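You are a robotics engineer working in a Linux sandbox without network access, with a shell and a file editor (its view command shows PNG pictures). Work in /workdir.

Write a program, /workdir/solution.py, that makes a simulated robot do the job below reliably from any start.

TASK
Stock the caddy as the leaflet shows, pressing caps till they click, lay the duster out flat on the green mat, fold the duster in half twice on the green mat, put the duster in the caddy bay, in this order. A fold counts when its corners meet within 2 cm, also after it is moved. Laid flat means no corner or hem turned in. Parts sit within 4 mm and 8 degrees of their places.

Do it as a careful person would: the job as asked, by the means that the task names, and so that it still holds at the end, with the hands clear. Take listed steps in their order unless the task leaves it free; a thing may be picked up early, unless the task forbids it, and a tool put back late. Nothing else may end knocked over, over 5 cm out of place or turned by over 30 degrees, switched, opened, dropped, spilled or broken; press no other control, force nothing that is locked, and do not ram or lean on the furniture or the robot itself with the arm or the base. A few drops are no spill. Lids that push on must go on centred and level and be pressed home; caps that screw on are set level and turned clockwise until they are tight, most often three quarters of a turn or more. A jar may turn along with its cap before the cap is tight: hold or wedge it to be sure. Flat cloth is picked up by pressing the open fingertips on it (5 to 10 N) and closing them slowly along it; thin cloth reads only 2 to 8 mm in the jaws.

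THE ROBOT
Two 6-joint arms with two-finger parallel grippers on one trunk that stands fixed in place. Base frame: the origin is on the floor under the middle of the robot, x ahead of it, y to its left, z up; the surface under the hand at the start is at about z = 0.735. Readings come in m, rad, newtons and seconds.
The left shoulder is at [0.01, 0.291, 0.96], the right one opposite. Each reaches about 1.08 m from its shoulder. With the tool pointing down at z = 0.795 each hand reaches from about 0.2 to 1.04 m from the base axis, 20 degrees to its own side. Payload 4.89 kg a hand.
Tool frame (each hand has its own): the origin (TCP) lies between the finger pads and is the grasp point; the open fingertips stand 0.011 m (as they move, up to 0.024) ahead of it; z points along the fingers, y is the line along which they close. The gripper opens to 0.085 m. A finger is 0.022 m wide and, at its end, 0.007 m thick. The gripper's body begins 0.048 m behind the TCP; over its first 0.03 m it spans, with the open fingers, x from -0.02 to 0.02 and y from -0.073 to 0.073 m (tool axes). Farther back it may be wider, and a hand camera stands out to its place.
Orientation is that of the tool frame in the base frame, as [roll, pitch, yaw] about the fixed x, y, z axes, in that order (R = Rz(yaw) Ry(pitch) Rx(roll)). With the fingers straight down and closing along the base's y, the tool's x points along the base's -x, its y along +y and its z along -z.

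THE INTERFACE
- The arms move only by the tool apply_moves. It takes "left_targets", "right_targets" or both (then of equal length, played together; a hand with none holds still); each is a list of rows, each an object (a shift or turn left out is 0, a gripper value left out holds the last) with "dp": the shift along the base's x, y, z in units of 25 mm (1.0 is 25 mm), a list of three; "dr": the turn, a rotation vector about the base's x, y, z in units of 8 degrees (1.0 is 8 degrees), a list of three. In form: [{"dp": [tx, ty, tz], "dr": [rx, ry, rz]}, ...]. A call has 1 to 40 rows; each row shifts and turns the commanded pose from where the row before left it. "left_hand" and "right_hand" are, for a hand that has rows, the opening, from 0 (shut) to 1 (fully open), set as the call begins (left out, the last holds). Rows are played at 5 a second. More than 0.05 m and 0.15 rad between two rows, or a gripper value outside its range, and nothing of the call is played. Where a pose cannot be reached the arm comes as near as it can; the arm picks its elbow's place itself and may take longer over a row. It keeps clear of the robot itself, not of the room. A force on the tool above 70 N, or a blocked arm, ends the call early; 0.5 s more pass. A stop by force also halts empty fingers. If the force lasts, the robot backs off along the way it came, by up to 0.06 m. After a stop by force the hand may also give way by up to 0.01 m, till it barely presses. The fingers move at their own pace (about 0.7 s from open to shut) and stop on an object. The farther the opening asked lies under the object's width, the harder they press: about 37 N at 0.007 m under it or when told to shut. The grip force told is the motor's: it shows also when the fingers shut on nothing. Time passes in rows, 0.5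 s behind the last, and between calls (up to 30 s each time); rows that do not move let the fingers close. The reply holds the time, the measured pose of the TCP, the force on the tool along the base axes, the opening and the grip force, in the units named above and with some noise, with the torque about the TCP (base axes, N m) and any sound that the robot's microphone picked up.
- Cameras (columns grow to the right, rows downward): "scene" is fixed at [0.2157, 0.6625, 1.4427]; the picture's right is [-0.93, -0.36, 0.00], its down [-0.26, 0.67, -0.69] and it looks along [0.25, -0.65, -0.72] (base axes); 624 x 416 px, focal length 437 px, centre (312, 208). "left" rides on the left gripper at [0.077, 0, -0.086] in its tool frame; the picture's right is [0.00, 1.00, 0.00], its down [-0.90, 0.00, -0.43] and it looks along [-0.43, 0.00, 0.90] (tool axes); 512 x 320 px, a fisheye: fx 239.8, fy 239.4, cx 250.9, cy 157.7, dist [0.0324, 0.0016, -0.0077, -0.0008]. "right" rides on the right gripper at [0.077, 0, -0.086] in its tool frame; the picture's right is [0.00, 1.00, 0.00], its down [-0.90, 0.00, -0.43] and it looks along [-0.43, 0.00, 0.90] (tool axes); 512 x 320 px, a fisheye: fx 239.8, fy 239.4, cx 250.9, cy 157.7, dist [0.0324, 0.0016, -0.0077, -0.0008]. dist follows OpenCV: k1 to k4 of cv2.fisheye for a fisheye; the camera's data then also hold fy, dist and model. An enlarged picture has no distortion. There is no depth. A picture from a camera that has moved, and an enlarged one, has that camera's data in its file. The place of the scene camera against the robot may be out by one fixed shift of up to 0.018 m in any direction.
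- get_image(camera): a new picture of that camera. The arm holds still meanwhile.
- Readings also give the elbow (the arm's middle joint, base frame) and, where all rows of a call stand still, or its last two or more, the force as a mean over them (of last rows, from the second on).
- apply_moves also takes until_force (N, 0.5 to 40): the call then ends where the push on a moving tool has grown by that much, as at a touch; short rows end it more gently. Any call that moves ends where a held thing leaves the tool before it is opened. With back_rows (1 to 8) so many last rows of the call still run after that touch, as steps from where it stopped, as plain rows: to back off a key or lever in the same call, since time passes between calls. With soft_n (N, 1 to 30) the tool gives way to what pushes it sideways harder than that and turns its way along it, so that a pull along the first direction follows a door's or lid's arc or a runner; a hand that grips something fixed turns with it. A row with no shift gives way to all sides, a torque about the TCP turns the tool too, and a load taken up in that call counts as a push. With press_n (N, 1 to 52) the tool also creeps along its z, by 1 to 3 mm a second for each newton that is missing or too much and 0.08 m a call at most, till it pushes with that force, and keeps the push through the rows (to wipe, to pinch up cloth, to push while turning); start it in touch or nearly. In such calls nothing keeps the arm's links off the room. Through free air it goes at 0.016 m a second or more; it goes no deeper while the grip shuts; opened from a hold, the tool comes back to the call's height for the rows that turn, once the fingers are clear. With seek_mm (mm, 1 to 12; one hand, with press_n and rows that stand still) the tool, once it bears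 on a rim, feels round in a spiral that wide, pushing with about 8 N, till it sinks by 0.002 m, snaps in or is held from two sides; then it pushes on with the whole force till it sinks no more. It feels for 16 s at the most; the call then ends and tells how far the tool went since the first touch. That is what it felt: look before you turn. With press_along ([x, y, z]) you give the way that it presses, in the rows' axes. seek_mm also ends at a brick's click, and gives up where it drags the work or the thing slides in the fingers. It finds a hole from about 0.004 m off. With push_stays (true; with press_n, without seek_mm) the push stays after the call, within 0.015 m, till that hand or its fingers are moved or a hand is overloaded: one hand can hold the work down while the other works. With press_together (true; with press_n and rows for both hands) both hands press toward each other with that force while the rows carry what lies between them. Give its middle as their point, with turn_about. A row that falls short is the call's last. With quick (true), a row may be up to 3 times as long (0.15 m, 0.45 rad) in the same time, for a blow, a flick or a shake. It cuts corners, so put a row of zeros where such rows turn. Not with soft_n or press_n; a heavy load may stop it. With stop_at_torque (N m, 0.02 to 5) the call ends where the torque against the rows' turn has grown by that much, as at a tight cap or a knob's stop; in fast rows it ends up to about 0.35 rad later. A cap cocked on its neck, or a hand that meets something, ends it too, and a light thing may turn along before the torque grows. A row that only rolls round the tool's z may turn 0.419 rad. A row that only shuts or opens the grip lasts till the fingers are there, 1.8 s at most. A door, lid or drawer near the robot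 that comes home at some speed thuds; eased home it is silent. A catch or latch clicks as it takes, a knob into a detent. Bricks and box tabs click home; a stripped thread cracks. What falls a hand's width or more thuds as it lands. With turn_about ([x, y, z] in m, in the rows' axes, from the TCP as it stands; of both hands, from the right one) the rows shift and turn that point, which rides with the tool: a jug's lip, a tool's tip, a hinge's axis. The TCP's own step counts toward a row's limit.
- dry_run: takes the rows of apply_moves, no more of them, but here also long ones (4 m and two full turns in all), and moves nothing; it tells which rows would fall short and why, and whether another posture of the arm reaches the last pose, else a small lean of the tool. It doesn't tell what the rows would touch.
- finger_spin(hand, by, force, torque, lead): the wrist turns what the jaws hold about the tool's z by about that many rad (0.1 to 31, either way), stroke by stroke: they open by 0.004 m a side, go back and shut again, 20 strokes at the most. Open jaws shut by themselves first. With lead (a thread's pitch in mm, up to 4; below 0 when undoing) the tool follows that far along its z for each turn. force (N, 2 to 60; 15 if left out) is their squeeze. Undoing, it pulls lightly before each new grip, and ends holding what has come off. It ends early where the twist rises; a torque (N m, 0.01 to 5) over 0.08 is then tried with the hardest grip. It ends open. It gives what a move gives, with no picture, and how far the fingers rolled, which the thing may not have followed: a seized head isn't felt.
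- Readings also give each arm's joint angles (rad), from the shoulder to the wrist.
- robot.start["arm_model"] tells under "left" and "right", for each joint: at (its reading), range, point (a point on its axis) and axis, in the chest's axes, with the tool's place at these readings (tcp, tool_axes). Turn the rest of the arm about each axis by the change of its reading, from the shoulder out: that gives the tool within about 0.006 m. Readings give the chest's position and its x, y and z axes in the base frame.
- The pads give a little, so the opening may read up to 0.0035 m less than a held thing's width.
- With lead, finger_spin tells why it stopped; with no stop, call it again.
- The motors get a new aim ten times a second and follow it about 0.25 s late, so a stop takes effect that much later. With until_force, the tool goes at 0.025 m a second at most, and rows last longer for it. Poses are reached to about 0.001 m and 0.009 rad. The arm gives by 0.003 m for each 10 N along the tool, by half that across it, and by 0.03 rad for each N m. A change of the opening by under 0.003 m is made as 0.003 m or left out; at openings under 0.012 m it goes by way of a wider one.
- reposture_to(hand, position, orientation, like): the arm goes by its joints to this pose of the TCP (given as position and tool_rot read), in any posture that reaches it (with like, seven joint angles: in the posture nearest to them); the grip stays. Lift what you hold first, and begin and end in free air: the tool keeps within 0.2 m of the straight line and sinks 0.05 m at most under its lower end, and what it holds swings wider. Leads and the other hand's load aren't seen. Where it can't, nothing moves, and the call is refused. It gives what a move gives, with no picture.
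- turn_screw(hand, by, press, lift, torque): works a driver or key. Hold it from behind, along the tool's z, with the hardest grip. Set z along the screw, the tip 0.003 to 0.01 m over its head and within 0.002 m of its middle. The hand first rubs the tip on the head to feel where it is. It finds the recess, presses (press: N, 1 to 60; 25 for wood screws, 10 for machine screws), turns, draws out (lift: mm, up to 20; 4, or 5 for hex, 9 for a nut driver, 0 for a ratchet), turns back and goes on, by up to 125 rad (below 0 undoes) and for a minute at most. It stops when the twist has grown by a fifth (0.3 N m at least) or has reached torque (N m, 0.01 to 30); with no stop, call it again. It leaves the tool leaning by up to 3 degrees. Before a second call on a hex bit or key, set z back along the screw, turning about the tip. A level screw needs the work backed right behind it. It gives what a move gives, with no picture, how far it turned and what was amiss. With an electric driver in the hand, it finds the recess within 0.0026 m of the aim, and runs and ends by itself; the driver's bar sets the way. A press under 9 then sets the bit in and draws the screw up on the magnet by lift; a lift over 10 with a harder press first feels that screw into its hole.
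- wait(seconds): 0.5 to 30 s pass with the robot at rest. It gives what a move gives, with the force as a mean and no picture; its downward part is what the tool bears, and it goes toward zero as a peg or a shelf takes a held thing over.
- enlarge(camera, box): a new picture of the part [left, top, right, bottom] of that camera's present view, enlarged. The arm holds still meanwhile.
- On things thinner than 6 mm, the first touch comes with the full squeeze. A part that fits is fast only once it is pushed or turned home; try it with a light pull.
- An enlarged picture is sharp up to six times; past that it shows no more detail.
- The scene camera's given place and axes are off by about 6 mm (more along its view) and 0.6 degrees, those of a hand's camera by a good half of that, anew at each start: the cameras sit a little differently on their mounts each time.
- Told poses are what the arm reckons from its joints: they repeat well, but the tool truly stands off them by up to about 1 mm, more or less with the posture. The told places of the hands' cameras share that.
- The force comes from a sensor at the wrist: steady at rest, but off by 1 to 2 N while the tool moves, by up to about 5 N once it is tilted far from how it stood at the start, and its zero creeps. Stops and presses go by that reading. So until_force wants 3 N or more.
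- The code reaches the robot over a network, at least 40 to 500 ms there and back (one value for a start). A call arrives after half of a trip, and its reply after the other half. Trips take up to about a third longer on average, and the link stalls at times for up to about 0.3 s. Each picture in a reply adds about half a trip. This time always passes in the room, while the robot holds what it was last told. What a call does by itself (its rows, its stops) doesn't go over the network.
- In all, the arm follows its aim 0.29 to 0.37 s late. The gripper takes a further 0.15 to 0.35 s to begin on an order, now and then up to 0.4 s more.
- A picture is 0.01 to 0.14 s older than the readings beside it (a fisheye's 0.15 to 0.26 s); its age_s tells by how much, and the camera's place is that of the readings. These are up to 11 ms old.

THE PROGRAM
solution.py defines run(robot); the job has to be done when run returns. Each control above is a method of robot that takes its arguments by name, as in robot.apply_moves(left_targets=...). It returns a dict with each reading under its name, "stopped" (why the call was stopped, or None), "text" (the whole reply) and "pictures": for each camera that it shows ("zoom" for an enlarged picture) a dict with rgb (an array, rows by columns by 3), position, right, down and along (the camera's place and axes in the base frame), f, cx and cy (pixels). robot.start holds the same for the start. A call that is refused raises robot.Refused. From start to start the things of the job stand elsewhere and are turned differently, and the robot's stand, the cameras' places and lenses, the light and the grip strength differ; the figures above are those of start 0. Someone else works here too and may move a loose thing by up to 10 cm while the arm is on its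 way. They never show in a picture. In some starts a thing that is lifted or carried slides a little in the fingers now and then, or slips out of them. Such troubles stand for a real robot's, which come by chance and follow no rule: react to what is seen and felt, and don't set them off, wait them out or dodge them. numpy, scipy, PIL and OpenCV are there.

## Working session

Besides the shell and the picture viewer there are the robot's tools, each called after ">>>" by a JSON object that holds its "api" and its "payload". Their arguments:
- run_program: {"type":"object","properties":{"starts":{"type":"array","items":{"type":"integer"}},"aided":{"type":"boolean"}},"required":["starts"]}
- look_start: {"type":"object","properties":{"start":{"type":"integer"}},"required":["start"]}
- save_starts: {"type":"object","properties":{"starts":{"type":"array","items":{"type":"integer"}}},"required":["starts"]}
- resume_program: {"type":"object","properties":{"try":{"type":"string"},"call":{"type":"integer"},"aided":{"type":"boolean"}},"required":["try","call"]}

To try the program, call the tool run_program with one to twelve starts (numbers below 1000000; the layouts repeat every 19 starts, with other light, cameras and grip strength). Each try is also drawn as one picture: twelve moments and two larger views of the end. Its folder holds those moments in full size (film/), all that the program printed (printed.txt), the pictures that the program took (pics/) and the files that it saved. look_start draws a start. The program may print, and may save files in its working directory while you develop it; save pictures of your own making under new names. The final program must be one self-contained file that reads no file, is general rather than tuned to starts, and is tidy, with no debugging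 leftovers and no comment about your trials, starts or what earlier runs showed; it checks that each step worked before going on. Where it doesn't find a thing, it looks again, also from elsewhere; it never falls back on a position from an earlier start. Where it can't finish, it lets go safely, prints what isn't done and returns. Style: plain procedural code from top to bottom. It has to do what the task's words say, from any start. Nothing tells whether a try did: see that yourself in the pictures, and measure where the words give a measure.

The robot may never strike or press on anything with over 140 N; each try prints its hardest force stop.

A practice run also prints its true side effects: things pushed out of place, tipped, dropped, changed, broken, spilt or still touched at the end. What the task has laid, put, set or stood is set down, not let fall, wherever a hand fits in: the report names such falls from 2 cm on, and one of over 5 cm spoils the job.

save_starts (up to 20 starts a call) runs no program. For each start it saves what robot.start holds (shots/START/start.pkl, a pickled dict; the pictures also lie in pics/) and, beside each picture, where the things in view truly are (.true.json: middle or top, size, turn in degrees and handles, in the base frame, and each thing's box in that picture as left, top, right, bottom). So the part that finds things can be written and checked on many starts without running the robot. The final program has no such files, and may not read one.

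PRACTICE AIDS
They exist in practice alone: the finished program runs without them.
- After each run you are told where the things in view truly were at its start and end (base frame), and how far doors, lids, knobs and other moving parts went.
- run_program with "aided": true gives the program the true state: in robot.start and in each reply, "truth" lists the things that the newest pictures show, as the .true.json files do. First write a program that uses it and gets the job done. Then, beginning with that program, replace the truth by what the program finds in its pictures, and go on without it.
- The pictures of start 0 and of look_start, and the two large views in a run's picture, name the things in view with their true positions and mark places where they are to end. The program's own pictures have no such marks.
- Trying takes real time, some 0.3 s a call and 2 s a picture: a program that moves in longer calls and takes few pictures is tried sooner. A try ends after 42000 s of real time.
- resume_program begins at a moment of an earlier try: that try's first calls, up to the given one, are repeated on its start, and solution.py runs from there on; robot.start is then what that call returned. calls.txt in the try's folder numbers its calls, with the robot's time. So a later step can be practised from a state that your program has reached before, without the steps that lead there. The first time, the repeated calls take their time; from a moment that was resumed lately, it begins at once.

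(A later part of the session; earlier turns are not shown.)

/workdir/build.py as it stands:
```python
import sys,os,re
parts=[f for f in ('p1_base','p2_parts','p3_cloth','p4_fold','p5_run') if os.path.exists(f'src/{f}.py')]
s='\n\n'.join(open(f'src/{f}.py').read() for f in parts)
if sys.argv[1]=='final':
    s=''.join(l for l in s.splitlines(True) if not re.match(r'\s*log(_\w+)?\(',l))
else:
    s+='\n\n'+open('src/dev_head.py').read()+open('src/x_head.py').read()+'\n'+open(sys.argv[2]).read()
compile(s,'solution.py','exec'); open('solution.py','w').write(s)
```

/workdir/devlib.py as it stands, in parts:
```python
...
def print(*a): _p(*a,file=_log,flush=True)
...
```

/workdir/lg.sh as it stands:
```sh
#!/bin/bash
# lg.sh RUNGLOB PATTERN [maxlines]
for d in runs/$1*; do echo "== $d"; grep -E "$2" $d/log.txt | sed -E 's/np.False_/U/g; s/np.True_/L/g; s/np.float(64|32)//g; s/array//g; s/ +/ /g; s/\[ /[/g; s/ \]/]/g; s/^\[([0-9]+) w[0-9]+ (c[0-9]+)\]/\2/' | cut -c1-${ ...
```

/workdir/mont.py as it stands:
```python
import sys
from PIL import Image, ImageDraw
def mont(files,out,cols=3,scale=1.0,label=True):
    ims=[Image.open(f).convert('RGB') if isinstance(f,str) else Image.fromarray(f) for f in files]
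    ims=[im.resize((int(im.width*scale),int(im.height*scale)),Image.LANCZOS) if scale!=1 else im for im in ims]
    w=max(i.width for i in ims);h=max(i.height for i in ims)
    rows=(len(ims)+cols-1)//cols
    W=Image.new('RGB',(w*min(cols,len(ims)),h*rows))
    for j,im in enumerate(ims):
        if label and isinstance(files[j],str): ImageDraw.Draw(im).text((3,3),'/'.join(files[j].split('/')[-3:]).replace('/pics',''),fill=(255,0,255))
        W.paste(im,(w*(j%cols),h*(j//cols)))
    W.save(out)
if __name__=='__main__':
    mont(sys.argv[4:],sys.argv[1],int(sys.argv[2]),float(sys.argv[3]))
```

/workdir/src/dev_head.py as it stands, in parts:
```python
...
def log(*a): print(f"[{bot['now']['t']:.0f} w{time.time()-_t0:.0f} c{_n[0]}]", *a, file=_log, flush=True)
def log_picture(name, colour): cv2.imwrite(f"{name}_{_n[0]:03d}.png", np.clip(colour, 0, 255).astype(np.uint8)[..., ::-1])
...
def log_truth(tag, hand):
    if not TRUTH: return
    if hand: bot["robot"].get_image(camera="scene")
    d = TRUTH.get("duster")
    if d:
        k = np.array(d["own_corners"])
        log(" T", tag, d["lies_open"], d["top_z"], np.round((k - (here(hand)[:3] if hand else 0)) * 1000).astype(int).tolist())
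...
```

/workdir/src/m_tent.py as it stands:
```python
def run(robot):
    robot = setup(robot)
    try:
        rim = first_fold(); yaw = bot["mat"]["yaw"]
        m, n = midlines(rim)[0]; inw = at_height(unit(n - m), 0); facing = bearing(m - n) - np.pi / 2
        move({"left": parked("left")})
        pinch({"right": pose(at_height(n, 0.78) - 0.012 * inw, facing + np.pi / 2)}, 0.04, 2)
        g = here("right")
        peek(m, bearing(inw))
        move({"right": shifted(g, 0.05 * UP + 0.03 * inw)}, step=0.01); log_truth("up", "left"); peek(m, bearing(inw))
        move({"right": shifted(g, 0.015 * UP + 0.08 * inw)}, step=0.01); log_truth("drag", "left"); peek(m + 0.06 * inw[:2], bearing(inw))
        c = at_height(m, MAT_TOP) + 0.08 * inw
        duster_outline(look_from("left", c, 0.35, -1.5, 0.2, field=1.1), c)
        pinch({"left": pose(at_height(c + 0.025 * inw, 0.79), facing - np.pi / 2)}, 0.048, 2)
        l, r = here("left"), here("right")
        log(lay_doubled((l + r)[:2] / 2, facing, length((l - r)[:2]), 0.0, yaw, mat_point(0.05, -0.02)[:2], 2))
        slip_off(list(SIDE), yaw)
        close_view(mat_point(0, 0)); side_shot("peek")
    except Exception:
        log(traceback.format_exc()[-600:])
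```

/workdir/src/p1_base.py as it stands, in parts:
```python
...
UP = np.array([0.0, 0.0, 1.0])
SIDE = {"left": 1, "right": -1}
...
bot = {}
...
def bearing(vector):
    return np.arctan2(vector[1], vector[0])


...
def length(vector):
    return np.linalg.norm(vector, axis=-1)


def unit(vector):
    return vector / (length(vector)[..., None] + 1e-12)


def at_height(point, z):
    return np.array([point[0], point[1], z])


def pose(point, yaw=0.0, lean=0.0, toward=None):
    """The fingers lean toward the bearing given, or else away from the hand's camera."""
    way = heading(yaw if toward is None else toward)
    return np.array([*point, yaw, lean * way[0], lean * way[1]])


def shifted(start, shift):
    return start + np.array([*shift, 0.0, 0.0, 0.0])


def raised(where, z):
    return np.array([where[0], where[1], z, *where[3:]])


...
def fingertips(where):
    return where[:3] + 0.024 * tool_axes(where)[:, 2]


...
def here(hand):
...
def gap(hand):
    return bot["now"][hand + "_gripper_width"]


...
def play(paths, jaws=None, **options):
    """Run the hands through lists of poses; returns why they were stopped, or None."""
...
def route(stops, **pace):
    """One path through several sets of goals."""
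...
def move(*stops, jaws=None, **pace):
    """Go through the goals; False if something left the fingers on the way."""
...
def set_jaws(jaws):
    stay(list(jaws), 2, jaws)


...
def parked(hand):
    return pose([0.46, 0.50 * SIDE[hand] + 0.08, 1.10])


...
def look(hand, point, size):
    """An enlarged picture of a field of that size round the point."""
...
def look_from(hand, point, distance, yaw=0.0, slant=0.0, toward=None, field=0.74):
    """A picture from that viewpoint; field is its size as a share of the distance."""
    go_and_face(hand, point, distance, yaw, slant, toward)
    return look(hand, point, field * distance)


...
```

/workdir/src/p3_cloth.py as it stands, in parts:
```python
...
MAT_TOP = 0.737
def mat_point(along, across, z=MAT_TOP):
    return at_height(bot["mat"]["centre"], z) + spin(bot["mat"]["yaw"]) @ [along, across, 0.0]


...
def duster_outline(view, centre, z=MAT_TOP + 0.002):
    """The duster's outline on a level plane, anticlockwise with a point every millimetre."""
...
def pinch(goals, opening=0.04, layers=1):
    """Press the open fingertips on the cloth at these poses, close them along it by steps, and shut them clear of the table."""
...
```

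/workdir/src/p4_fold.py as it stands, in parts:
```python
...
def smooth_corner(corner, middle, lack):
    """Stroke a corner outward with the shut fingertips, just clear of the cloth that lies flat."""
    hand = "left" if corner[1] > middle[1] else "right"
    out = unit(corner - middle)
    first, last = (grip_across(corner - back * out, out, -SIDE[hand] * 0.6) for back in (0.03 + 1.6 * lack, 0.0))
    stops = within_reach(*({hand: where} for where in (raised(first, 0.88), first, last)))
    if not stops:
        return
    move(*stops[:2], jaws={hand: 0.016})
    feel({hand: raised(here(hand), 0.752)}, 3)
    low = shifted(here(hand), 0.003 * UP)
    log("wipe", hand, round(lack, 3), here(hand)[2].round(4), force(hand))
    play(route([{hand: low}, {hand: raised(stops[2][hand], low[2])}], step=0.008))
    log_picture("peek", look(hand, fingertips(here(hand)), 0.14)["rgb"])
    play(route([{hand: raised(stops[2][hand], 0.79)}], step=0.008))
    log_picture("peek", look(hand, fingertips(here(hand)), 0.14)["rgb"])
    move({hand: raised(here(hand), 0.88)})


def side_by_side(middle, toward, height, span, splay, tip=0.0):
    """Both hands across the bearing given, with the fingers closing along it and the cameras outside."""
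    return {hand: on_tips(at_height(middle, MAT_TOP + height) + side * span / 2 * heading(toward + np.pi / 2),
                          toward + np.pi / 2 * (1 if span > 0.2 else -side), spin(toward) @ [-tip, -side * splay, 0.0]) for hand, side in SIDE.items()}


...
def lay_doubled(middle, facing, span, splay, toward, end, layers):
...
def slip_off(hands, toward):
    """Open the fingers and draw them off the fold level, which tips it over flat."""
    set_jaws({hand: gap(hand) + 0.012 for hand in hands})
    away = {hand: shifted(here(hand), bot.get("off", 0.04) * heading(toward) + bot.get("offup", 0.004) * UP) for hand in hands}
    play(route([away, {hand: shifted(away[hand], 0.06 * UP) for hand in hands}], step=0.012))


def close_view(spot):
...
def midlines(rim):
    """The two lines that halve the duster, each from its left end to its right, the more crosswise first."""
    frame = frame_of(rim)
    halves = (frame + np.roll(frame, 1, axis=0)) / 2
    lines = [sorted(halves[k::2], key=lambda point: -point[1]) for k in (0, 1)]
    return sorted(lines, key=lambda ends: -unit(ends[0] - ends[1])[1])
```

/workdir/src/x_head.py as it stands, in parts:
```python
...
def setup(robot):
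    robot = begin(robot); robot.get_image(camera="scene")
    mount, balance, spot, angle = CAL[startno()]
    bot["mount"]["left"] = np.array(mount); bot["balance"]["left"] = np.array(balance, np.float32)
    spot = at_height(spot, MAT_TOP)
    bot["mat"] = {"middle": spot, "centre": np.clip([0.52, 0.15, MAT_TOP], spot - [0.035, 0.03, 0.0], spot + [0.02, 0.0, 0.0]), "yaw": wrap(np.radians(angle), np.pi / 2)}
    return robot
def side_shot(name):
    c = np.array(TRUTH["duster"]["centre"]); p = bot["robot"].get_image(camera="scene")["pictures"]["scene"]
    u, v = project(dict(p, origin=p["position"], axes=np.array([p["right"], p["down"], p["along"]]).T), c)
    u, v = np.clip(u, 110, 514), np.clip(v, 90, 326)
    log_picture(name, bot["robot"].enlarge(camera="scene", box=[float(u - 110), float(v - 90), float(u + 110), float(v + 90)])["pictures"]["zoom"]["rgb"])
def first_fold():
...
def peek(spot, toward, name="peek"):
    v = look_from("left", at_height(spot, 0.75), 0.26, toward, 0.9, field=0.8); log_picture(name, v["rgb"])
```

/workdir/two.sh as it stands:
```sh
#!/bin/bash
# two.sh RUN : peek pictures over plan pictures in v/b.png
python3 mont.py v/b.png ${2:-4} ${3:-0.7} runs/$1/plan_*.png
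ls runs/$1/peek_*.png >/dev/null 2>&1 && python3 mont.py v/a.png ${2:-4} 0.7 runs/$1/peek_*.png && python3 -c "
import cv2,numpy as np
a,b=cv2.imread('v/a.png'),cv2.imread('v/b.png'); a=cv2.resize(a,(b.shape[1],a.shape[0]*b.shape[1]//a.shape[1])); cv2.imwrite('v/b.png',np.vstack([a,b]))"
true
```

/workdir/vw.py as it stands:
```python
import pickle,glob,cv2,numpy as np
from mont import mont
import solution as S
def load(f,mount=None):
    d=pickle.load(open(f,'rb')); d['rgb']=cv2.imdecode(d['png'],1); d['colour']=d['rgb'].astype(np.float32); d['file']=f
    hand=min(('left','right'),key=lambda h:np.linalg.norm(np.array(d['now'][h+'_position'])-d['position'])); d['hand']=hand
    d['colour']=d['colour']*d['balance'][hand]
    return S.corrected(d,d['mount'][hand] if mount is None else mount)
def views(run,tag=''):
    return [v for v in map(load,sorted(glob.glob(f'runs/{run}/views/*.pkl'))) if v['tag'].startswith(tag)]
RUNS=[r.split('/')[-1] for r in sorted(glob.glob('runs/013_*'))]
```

View /workdir/v/b.png

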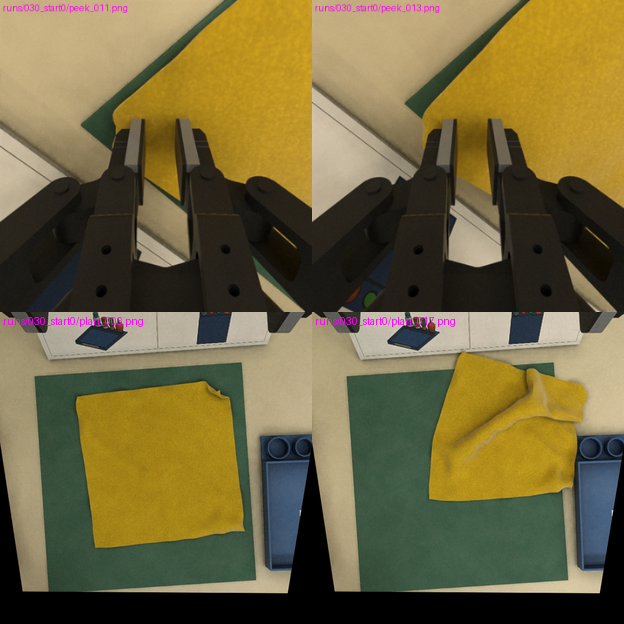

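```bash
cd /workdir
sed -i 's/jaws={hand: 0.016})/jaws={hand: 0.045})/; s/for back in (0.03 + 1.6 \* lack, 0.0))/for back in (lack + 0.005, -0.035))/' src/p4_fold.py && python3 build.py dev src/m_tent.py
```

```text
(no output)
```

>>> {"api": "resume_program", "payload": {"try": "021_start0", "call": 172, "aided": true}}

```text
start 0: the program ran to its end; ended at 439 s after 100 calls; force stops 0; side effects: none; picture: runs/031_start0/film.png
truly, at the start (base frame, m): cleaning caddy middle [0.417, -0.156, 0.748], turned -88.0 degrees; cleaner bottle middle [0.706, -0.31, 0.779], turned -120.0 degrees; swab tube middle [0.391, -0.35, 0.77], turned -94.0 degrees; dusting brush middle [0.513, -0.306, 0.775], turned -5.0 degrees; air blower middle [0.398, -0.481, 0.787], turned 50.0 degrees; bottle cap middle [0.591, -0.359, 0.747], turned 0.0 degrees; tube cap middle [0.521, -0.357, 0.745], turned -156.0 degrees; brush cap middle [0.323, -0.324, 0.749], turned 140.0 degrees; duster middle [0.694, -0.178, 0.755], its own corners [[0.612, -0.231, 0.739], [0.607, -0.146, 0.741], [0.744, -0.201, 0.755], [0.746, -0.27, 0.736]], 21% lying open; green mat top [0.458, 0.171, 0.737], turned -86.0 degrees; caddy bay top [0.393, -0.156, 0.741], turned -88.0 degrees; radio housing middle [0.563, -0.574, 0.795], turned -86.0 degrees; short antenna middle [0.628, -0.499, 0.784], turned 94.0 degrees; channel knob middle [0.46, -0.531, 0.745], turned 94.0 degrees; antenna holder middle [0.628, -0.499, 0.747], turned -86.0 degrees; volume knob middle [0.435, -0.612, 0.743], turned 94.0 degrees
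truly, at the end (base frame, m): cleaning caddy middle [0.417, -0.156, 0.748], turned -88.0 degrees; cleaner bottle middle [0.706, -0.31, 0.779], turned -120.0 degrees; swab tube middle [0.391, -0.35, 0.77], turned -94.0 degrees; dusting brush middle [0.513, -0.306, 0.775], turned -5.0 degrees; air blower middle [0.398, -0.481, 0.787], turned 50.0 degrees; bottle cap middle [0.591, -0.359, 0.747], turned 0.0 degrees; tube cap middle [0.521, -0.357, 0.745], turned -156.0 degrees; brush cap middle [0.323, -0.324, 0.749], turned 140.0 degrees; duster middle [0.493, 0.155, 0.745], its own corners [[0.473, 0.246, 0.738], [0.476, 0.223, 0.738], [0.436, 0.237, 0.741], [0.433, 0.224, 0.751]], 27% lying open; green mat top [0.458, 0.171, 0.737], turned -86.0 degrees; caddy bay top [0.393, -0.156, 0.741], turned -88.0 degrees; leaflet middle [0.796, 0.153, 0.868], turned -86.0 degrees; radio housing middle [0.563, -0.574, 0.795], turned -86.0 degrees; short antenna middle [0.628, -0.499, 0.784], turned 94.0 degrees; channel knob middle [0.46, -0.531, 0.745], turned 94.0 degrees; antenna holder middle [0.628, -0.499, 0.747], turned -86.0 degrees
truly, parts that move: spares carton right bottom flap turns from 90 (shut) to 0 (open) degrees: -0 at the start, -0 to -0 on the way, -0 at the end; spares carton right top flap turns from 90 (shut) to 0 (open) degrees: -0 at the start, -0 to -0 on the way, -0 at the end; spares carton back top flap turns from 90 (shut) to 0 (open) degrees: 0 at the start, 0 to 0 on the way, 0 at the end; spares carton right wall turns from 90 (shut) to 0 (open) degrees: 2 at the start, 2 to 2 on the way, 2 at the end
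```

```bash
cd /workdir; W=150 ./lg.sh 031 '.' 70; ./two.sh 031_start0 6 0.52
```

```text
== runs/031_start0
c6 T view 0.97 0.755 [[357, -20, 738], [326, 266, 740], [612, 297, 750], [622, 32, 755]]
c9 wipe right 0.028 0.7602 [0.4 0.4 1.6]
c17 T view 0.99 0.75 [[384, -43, 738], [354, 250, 740], [642, 275, 749], [664, 0, 740]]
c17 flat? 0.991 [0.291 0.277 0.289 0.289] [0.005 0.003 0.014 0.005]
c18 fold [0.513 0.121] 0.1 0.255 splay 0.0
c27 trace [((40,6,8),(33,6,16),(23,6,27),(16,6,30),(7,7,30)),((40,5,7),(32,3,17),(24,6,22),(16,4,26),(8,4,27))]
c29 pinched ['right', 'left'] [0.0024, 0.0024] [(0.7643), (0.7652)]
c32 T lifted 0.08 0.901 [[37, -277, -149], [-15, 5, -151], [8, 8, -153], [40, -267, -144]]
c36 T turned 0.08 0.9 [[-280, -27, -150], [8, 17, -151], [4, -11, -152], [-271, -29, -145]]
c38 True
c43 T view 0.51 0.751 [[324, 228, 739], [616, 249, 747], [616, 252, 738], [332, 217, 748]]
c43 frame [0.299 0.147 0.293 0.15]
c52 trace [((40,5,14),(31,7,24),(26,7,28),(19,6,31),(13,5,33))]
c54 pinched ['right'] [0.0063] [(0.7669)]
c60 T up 0.41 0.804 [[-96, -131, -161], [126, -116, -156], [133, -106, -163], [-91, -143, -158]]
c66 T drag 0.4 0.789 [[-70, -147, -161], [103, -138, -156], [109, -127, -163], [-68, -160, -158]]
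c82 trace [((48,6,2),(39,6,15),(29,6,25),(22,6,30),(12,6,32))]
c84 pinched ['left'] [0.0045] [(0.7658)]
c87 T lifted 0.09 0.942 [[-11, 62, -68], [12, 51, -94], [-1, 59, -113], [-9, 39, -116]]
c91 T turned 0.09 0.943 [[-9, 61, -69], [14, 51, -95], [2, 58, -113], [-7, 39, -117]]
c93 True
c98 T view 0.27 0.764 [[473, 246, 738], [476, 223, 738], [436, 237, 741], [433, 224, 751]]
c98 frame [0.152 0.156 0.146 0.169]
```

View /workdir/v/b.png

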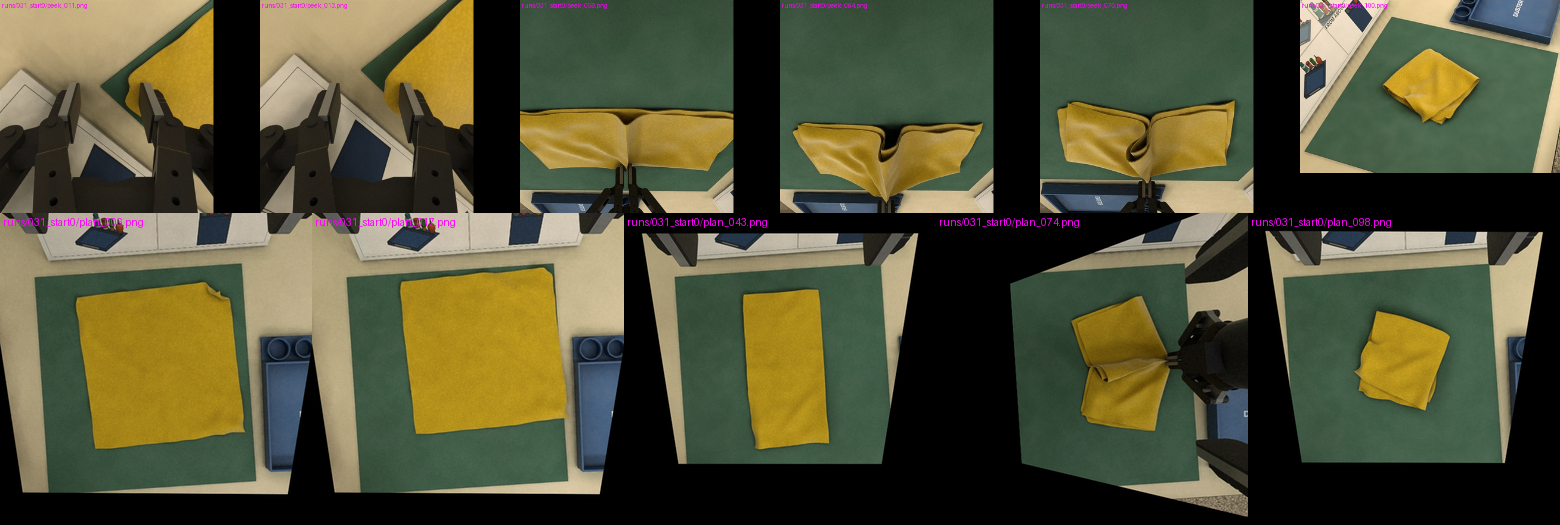

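```bash
cd /workdir && python3 mont.py v/a.png 4 0.8 runs/031_start0/peek_{011,013,058,064}.png; python3 - <<'E'
src=open('solution.py').read().split("import os, time")[0]; exec(src)
import vw
for n in (58,64):
    v=vw.load(f"runs/031_start0/views/0{n}.pkl"); print(v["origin"].round(3), v["rgb"].shape, np.round(v["now"]["right_position"],3), v["truth"]["duster"]["top_z"])
E
```

```text
[0.447 0.452 0.916] (512, 512, 3) [0.483 0.109 0.767] 0.758
[0.449 0.452 0.917] (512, 512, 3) [0.485 0.078 0.814] 0.804
```

View /workdir/v/a.png

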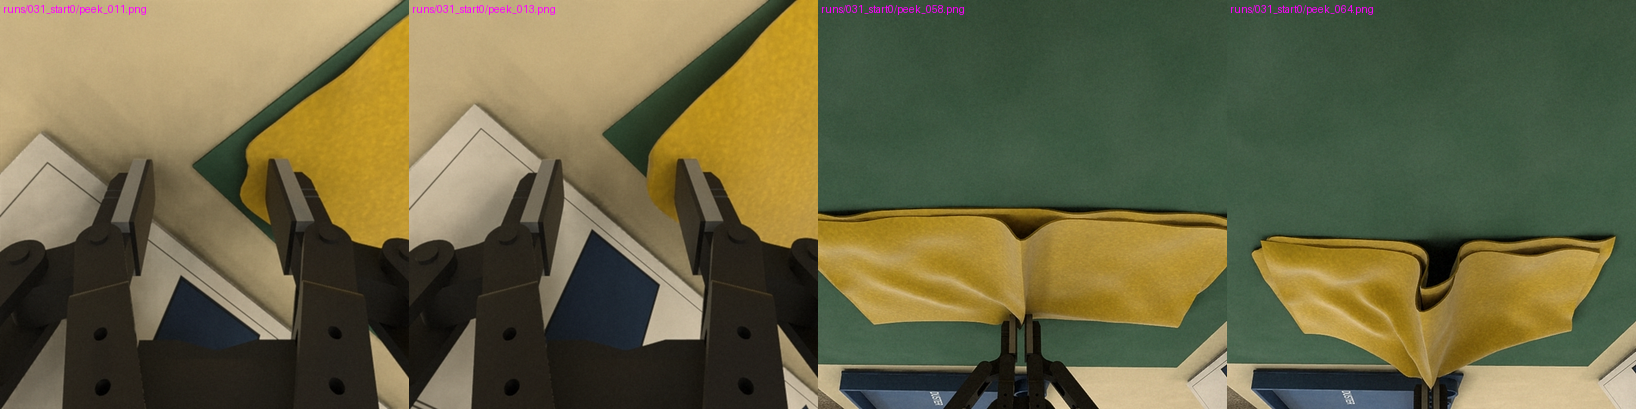

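```bash
cd /workdir
sed -i 's/low = shifted(here(hand), 0.003 \* UP)/low = shifted(here(hand), 0.0065 * UP)/' src/p4_fold.py && python3 - <<'E'
s=open('src/p4_fold.py').read()
s=s.replace("at_height(middle, MAT_TOP + height) + side","at_height(middle, MAT_TOP + height) + (hand == 'right') * bot.get('skew', 0.0) * UP * min(1.0, height / 0.05) + side")
open('src/p4_fold.py','w').write(s)
E
cat > src/m_tent.py <<'E'
def run(robot):
    robot = setup(robot)
    try:
        rim = first_fold(); yaw = bot["mat"]["yaw"]
        m, n = midlines(rim)[0]; inw = at_height(unit(n - m), 0); facing = bearing(m - n) - np.pi / 2
        move({"left": parked("left")})
        pinch({"right": pose(at_height(n, 0.78) - 0.005 * inw, facing + np.pi / 2)}, 0.04, 2)
        g = here("right")
        move({"right": shifted(g, 0.04 * UP + 0.03 * inw)}, step=0.01); log_truth("up", "left"); peek(m, bearing(inw))
        c = at_height(m, MAT_TOP) + 0.03 * inw
        duster_outline(look_from("left", c, 0.35, -1.5, 0.2, field=1.1), c)
        l = pose(at_height(c + 0.022 * inw, MAT_TOP + 0.024 + 0.012), facing - np.pi / 2)
        move({"left": raised(l, 0.88)}, {"left": l}, jaws={"left": 0.075})
        for w in (0.05, 0.03, 0.015, 0.0): set_jaws({"left": w})
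        log("gaps", gap("left"), gap("right")); log_truth("closed", "left"); log_picture("peek", look("left", fingertips(here("left")), 0.14)["rgb"])
        l, r = here("left"), here("right"); bot["skew"] = 0.012
        log(lay_doubled((l + r)[:2] / 2, facing, length((l - r)[:2]), 0.0, yaw, mat_point(0.05, -0.02)[:2], 2))
        log_truth("laid", "left"); log("gaps", gap("left"), gap("right"))
        slip_off(list(SIDE), yaw)
        close_view(mat_point(0, 0)); side_shot("peek")
    except Exception:
        log(traceback.format_exc()[-600:])
E
python3 build.py dev src/m_tent.py
```

```text
(no output)
```

>>> {"api": "resume_program", "payload": {"try": "021_start0", "call": 172, "aided": true}}

```text
start 0: the program ran to its end; ended at 441 s after 88 calls; force stops 0; side effects: none; picture: runs/032_start0/film.png
truly, at the start (base frame, m): cleaning caddy middle [0.417, -0.156, 0.748], turned -88.0 degrees; cleaner bottle middle [0.706, -0.31, 0.779], turned -120.0 degrees; swab tube middle [0.391, -0.35, 0.77], turned -94.0 degrees; dusting brush middle [0.513, -0.306, 0.775], turned -5.0 degrees; air blower middle [0.398, -0.481, 0.787], turned 50.0 degrees; bottle cap middle [0.591, -0.359, 0.747], turned 0.0 degrees; tube cap middle [0.521, -0.357, 0.745], turned -156.0 degrees; brush cap middle [0.323, -0.324, 0.749], turned 140.0 degrees; duster middle [0.694, -0.178, 0.755], its own corners [[0.612, -0.231, 0.739], [0.607, -0.146, 0.741], [0.744, -0.201, 0.755], [0.746, -0.27, 0.736]], 21% lying open; green mat top [0.458, 0.171, 0.737], turned -86.0 degrees; caddy bay top [0.393, -0.156, 0.741], turned -88.0 degrees; radio housing middle [0.563, -0.574, 0.795], turned -86.0 degrees; short antenna middle [0.628, -0.499, 0.784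], turned 94.0 degrees; channel knob middle [0.46, -0.531, 0.745], turned 94.0 degrees; antenna holder middle [0.628, -0.499, 0.747], turned -86.0 degrees; volume knob middle [0.435, -0.612, 0.743], turned 94.0 degrees
truly, at the end (base frame, m): cleaning caddy middle [0.417, -0.156, 0.748], turned -88.0 degrees; cleaner bottle middle [0.706, -0.31, 0.779], turned -120.0 degrees; swab tube middle [0.391, -0.35, 0.77], turned -94.0 degrees; dusting brush middle [0.513, -0.306, 0.775], turned -5.0 degrees; air blower middle [0.398, -0.481, 0.787], turned 50.0 degrees; bottle cap middle [0.591, -0.359, 0.747], turned 0.0 degrees; tube cap middle [0.521, -0.357, 0.745], turned -156.0 degrees; brush cap middle [0.323, -0.324, 0.749], turned 140.0 degrees; duster middle [0.48, 0.148, 0.744], its own corners [[0.428, 0.227, 0.738], [0.43, 0.21, 0.738], [0.41, 0.219, 0.742], [0.415, 0.216, 0.751]], 27% lying open; green mat top [0.458, 0.171, 0.737], turned -86.0 degrees; caddy bay top [0.393, -0.156, 0.741], turned -88.0 degrees; leaflet middle [0.796, 0.153, 0.868], turned -86.0 degrees; radio housing middle [0.563, -0.574, 0.795], turned -86.0 degrees; short antenna middle [0.628, -0.499, 0.784], turned 94.0 degrees; channel knob middle [0.46, -0.531, 0.745], turned 94.0 degrees; antenna holder middle [0.628, -0.499, 0.747], turned -86.0 degrees
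truly, parts that move: spares carton right bottom flap turns from 90 (shut) to 0 (open) degrees: -0 at the start, -0 to -0 on the way, -0 at the end; spares carton right top flap turns from 90 (shut) to 0 (open) degrees: -0 at the start, -0 to -0 on the way, -0 at the end; spares carton back top flap turns from 90 (shut) to 0 (open) degrees: 0 at the start, 0 to 0 on the way, 0 at the end; spares carton right wall turns from 90 (shut) to 0 (open) degrees: 2 at the start, 2 to 2 on the way, 2 at the end
```

```bash
cd /workdir; W=150 ./lg.sh 032 'T |flat|gaps|pinched|STOP|Err|frame|DRY' 70; ./two.sh 032_start0 5 0.62
```

```text
== runs/032_start0
c6 T view 0.97 0.755 [[357, -20, 738], [326, 266, 740], [612, 297, 750], [622, 32, 755]]
c17 T view 0.99 0.75 [[384, -43, 738], [355, 250, 740], [643, 274, 749], [664, -1, 739]]
c17 flat? 0.992 [0.291 0.289 0.277 0.289] [0.005 0.014 0.005 0.005]
c29 pinched ['right', 'left'] [0.0024, 0.0024] [(0.764), (0.766)]
c32 T lifted 0.08 0.901 [[31, -281, -147], [-17, 3, -151], [13, 3, -152], [29, -271, -143]]
c36 T turned 0.08 0.9 [[-280, -24, -150], [7, 16, -150], [3, -11, -151], [-270, -28, -145]]
c43 T view 0.52 0.751 [[322, 230, 745], [615, 249, 748], [614, 252, 738], [329, 220, 747]]
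c43 frame [0.299 0.148 0.293 0.149]
c54 pinched ['right'] [0.0072] [(0.7659)]
c56 T up 0.43 0.794 [[-103, -374, -357], [125, -357, -355], [134, -348, -362], [-99, -384, -357]]
c69 gaps 0.0045 0.0021
c70 T closed 0.4 0.794 [[-101, 16, -30], [95, 32, -29], [112, 39, -34], [-109, 9, -24]]
c74 T lifted 0.09 0.925 [[-3, 23, -124], [21, 18, -124], [6, 26, -142], [-3, 13, -139]]
c78 T turned 0.09 0.924 [[-4, 24, -124], [21, 18, -124], [7, 27, -142], [-3, 14, -139]]
c81 T laid 0.24 0.787 [[-104, 30, -35], [-104, 14, -35], [-123, 22, -31], [-119, 20, -22]]
c81 gaps 0.0048 0.0021
c86 T view 0.27 0.762 [[428, 227, 738], [430, 210, 738], [410, 219, 742], [415, 216, 751]]
c86 frame [0.154 0.154 0.143 0.163]
```

View /workdir/v/b.png

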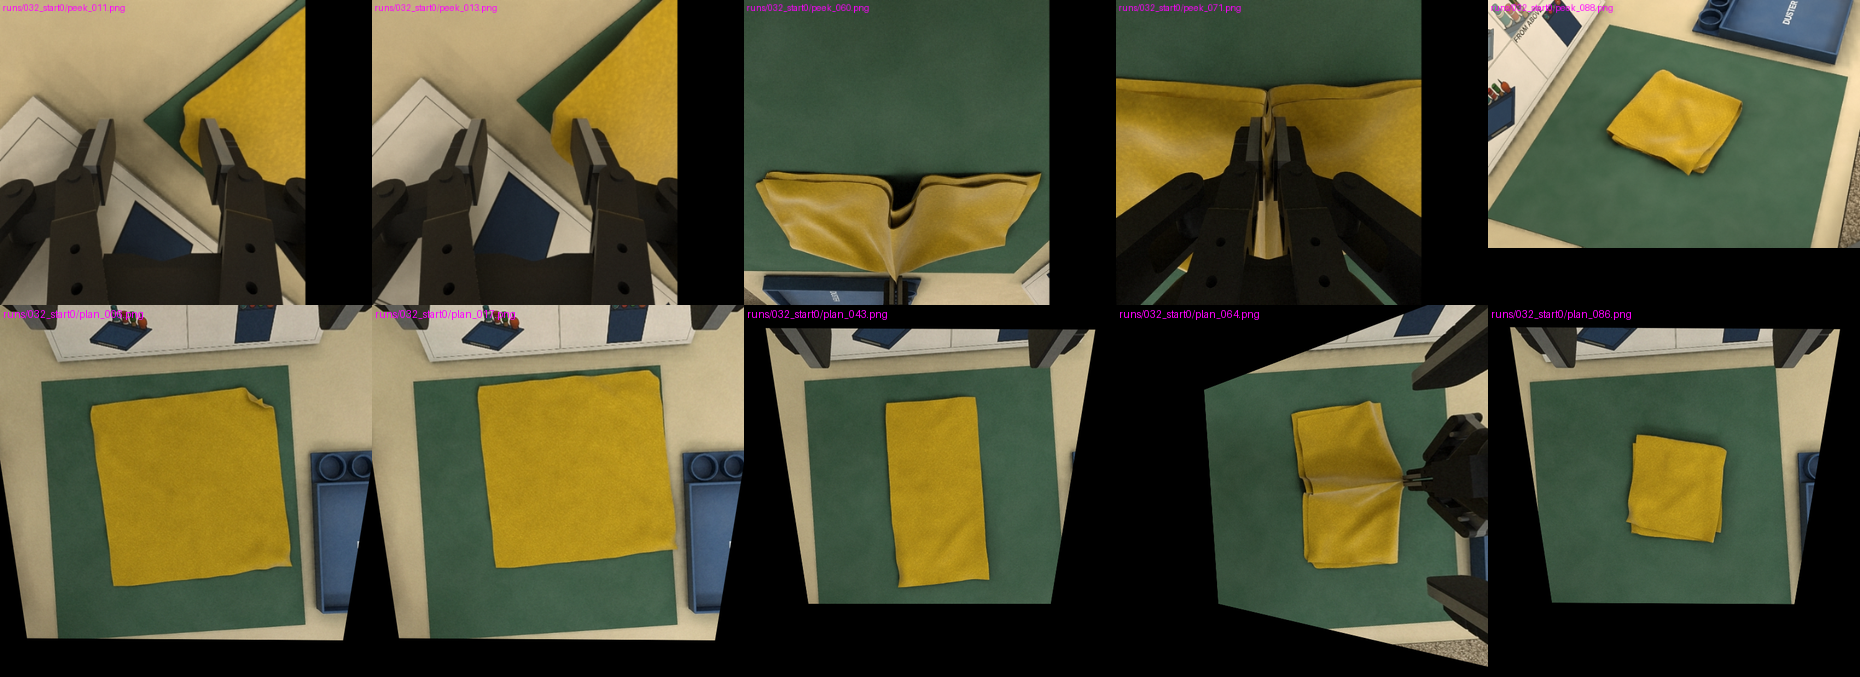

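```bash
cd /workdir
sed -n 213,217p runs/032_start0/calls.txt; cat > src/m_tent.py <<'E'
def run(robot):
    robot = setup(robot)
    try:
        rim = close_view(mat_point(0, 0.03)); yaw = bot["mat"]["yaw"]
        m, n = midlines(rim)[0]; inw = at_height(unit(n - m), 0); facing = bearing(m - n) - np.pi / 2
        move({"left": parked("left")})
        pinch({"right": pose(at_height(n, 0.78) - 0.009 * inw, facing + np.pi / 2)}, 0.04, 2)
        log_picture("peek", look("right", fingertips(here("right")), 0.10)["rgb"])
        g = here("right")
        c = at_height(m, MAT_TOP) + 0.03 * inw
        l = pose(at_height(c + 0.022 * inw, MAT_TOP + 0.024), facing - np.pi / 2)
        move({"left": raised(l, 0.88)}, jaws={"left": 0.075})
        move({"right": shifted(g, 0.04 * UP + 0.03 * inw)}, step=0.01); log_truth("up", "left")
        log_picture("peek", look("right", fingertips(here("right")), 0.10)["rgb"])
        for w, h in ((0.075, 0.026), (0.034, 0.026), (0.024, 0.021), (0.017, 0.014), (0.011, 0.005), (0.0, 0.005)):
            play({"left": [shifted(l, h * UP)]} if w < 0.07 else route([{"left": shifted(l, h * UP)}]), {"left": w})
            if w in (0.034, 0.017, 0.0): log_picture("peek", look("left", fingertips(here("left")), 0.10)["rgb"]); log_truth("closing", "left")
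        log("gaps", gap("left"), gap("right"))
        l, r = here("left"), here("right"); bot["skew"] = 0.008
        log(lay_doubled((l + r)[:2] / 2, facing, length((l - r)[:2]), 0.0, yaw, mat_point(0.05, -0.02)[:2], 2))
        log("gaps", gap("left"), gap("right"))
        slip_off(list(SIDE), yaw)
        close_view(mat_point(0, 0))
    except Exception:
        log(traceback.format_exc()[-600:])
E
python3 build.py dev src/m_tent.py
```

```text
213 358.6 s apply_moves
214 359.8 s apply_moves
215 359.9 s enlarge
216 362.9 s apply_moves
217 363.0 s dry_run
```

>>> {"api": "resume_program", "payload": {"try": "032_start0", "call": 215, "aided": true}}

```text
start 0: the program ran to its end; ended at 427 s after 48 calls; force stops 0; side effects: none; picture: runs/033_start0/film.png
truly, at the start (base frame, m): cleaning caddy middle [0.417, -0.156, 0.748], turned -88.0 degrees; cleaner bottle middle [0.706, -0.31, 0.779], turned -120.0 degrees; swab tube middle [0.391, -0.35, 0.77], turned -94.0 degrees; dusting brush middle [0.513, -0.306, 0.775], turned -5.0 degrees; air blower middle [0.398, -0.481, 0.787], turned 50.0 degrees; bottle cap middle [0.591, -0.359, 0.747], turned 0.0 degrees; tube cap middle [0.521, -0.357, 0.745], turned -156.0 degrees; brush cap middle [0.323, -0.324, 0.749], turned 140.0 degrees; duster middle [0.694, -0.178, 0.755], its own corners [[0.612, -0.231, 0.739], [0.607, -0.146, 0.741], [0.744, -0.201, 0.755], [0.746, -0.27, 0.736]], 21% lying open; green mat top [0.458, 0.171, 0.737], turned -86.0 degrees; caddy bay top [0.393, -0.156, 0.741], turned -88.0 degrees; radio housing middle [0.563, -0.574, 0.795], turned -86.0 degrees; short antenna middle [0.628, -0.499, 0.784], turned 94.0 degrees; channel knob middle [0.46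, -0.531, 0.745], turned 94.0 degrees; antenna holder middle [0.628, -0.499, 0.747], turned -86.0 degrees; volume knob middle [0.435, -0.612, 0.743], turned 94.0 degrees
truly, at the end (base frame, m): cleaning caddy middle [0.417, -0.156, 0.748], turned -88.0 degrees; cleaner bottle middle [0.706, -0.31, 0.779], turned -120.0 degrees; swab tube middle [0.391, -0.35, 0.77], turned -94.0 degrees; dusting brush middle [0.513, -0.306, 0.775], turned -5.0 degrees; air blower middle [0.398, -0.481, 0.787], turned 50.0 degrees; bottle cap middle [0.591, -0.359, 0.747], turned 0.0 degrees; tube cap middle [0.521, -0.357, 0.745], turned -156.0 degrees; brush cap middle [0.323, -0.324, 0.749], turned 140.0 degrees; duster middle [0.478, 0.145, 0.743], its own corners [[0.426, 0.226, 0.738], [0.422, 0.206, 0.738], [0.406, 0.216, 0.742], [0.413, 0.212, 0.751]], 27% lying open; green mat top [0.458, 0.171, 0.737], turned -86.0 degrees; caddy bay top [0.393, -0.156, 0.741], turned -88.0 degrees; leaflet middle [0.796, 0.153, 0.868], turned -86.0 degrees; radio housing middle [0.563, -0.574, 0.795], turned -86.0 degrees; short antenna middle [0.628, -0.499, 0.784], turned 94.0 degrees; channel knob middle [0.46, -0.531, 0.745], turned 94.0 degrees; antenna holder middle [0.628, -0.499, 0.747], turned -86.0 degrees
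truly, parts that move: spares carton right bottom flap turns from 90 (shut) to 0 (open) degrees: -0 at the start, -0 to -0 on the way, -0 at the end; spares carton right top flap turns from 90 (shut) to 0 (open) degrees: -0 at the start, -0 to -0 on the way, -0 at the end; spares carton back top flap turns from 90 (shut) to 0 (open) degrees: 0 at the start, 0 to 0 on the way, 0 at the end; spares carton right wall turns from 90 (shut) to 0 (open) degrees: 2 at the start, 2 to 2 on the way, 2 at the end
```

```bash
cd /workdir; W=150 ./lg.sh 033 'T |flat|gaps|pinched|STOP|Err|frame|DRY' 70; python3 mont.py v/b.png 6 0.58 runs/033_start0/peek*.png $(ls runs/033_start0/plan*.png | tail -1)
```

```text
== runs/033_start0
c6 T view 0.52 0.751 [[322, 230, 745], [615, 249, 748], [614, 252, 738], [329, 220, 747]]
c6 frame [0.299 0.148 0.294 0.149]
c17 pinched ['right'] [0.0072] [(0.7652)]
c19 TXT left hand out of reach, approached as far as the arm can: row 12 (row 12: the arm would meet the other arm; short by 0.009 m and 0.035 rad)
c21 T up 0.43 0.794 [[-113, 6, -142], [113, 22, -141], [122, 31, -147], [-110, -5, -142]]
c26 T closing 0.43 0.794 [[-113, 15, -44], [113, 31, -43], [122, 40, -49], [-110, 4, -44]]
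c30 T closing 0.43 0.793 [[-114, 13, -32], [110, 30, -31], [120, 38, -37], [-111, 2, -32]]
c34 T closing 0.42 0.793 [[-107, 15, -25], [102, 32, -24], [119, 38, -29], [-114, 7, -19]]
c34 gaps 0.0081 0.0021
c37 T lifted 0.09 0.917 [[-14, 22, -127], [18, 15, -130], [-4, 20, -147], [-11, 13, -140]]
c41 T turned 0.1 0.92 [[-14, 25, -125], [18, 16, -130], [-6, 21, -146], [-12, 14, -140]]
c43 gaps 0.0039 0.0021
c48 T view 0.27 0.767 [[426, 226, 738], [422, 206, 738], [406, 216, 742], [413, 212, 751]]
c48 frame [0.151 0.151 0.142 0.165]
```

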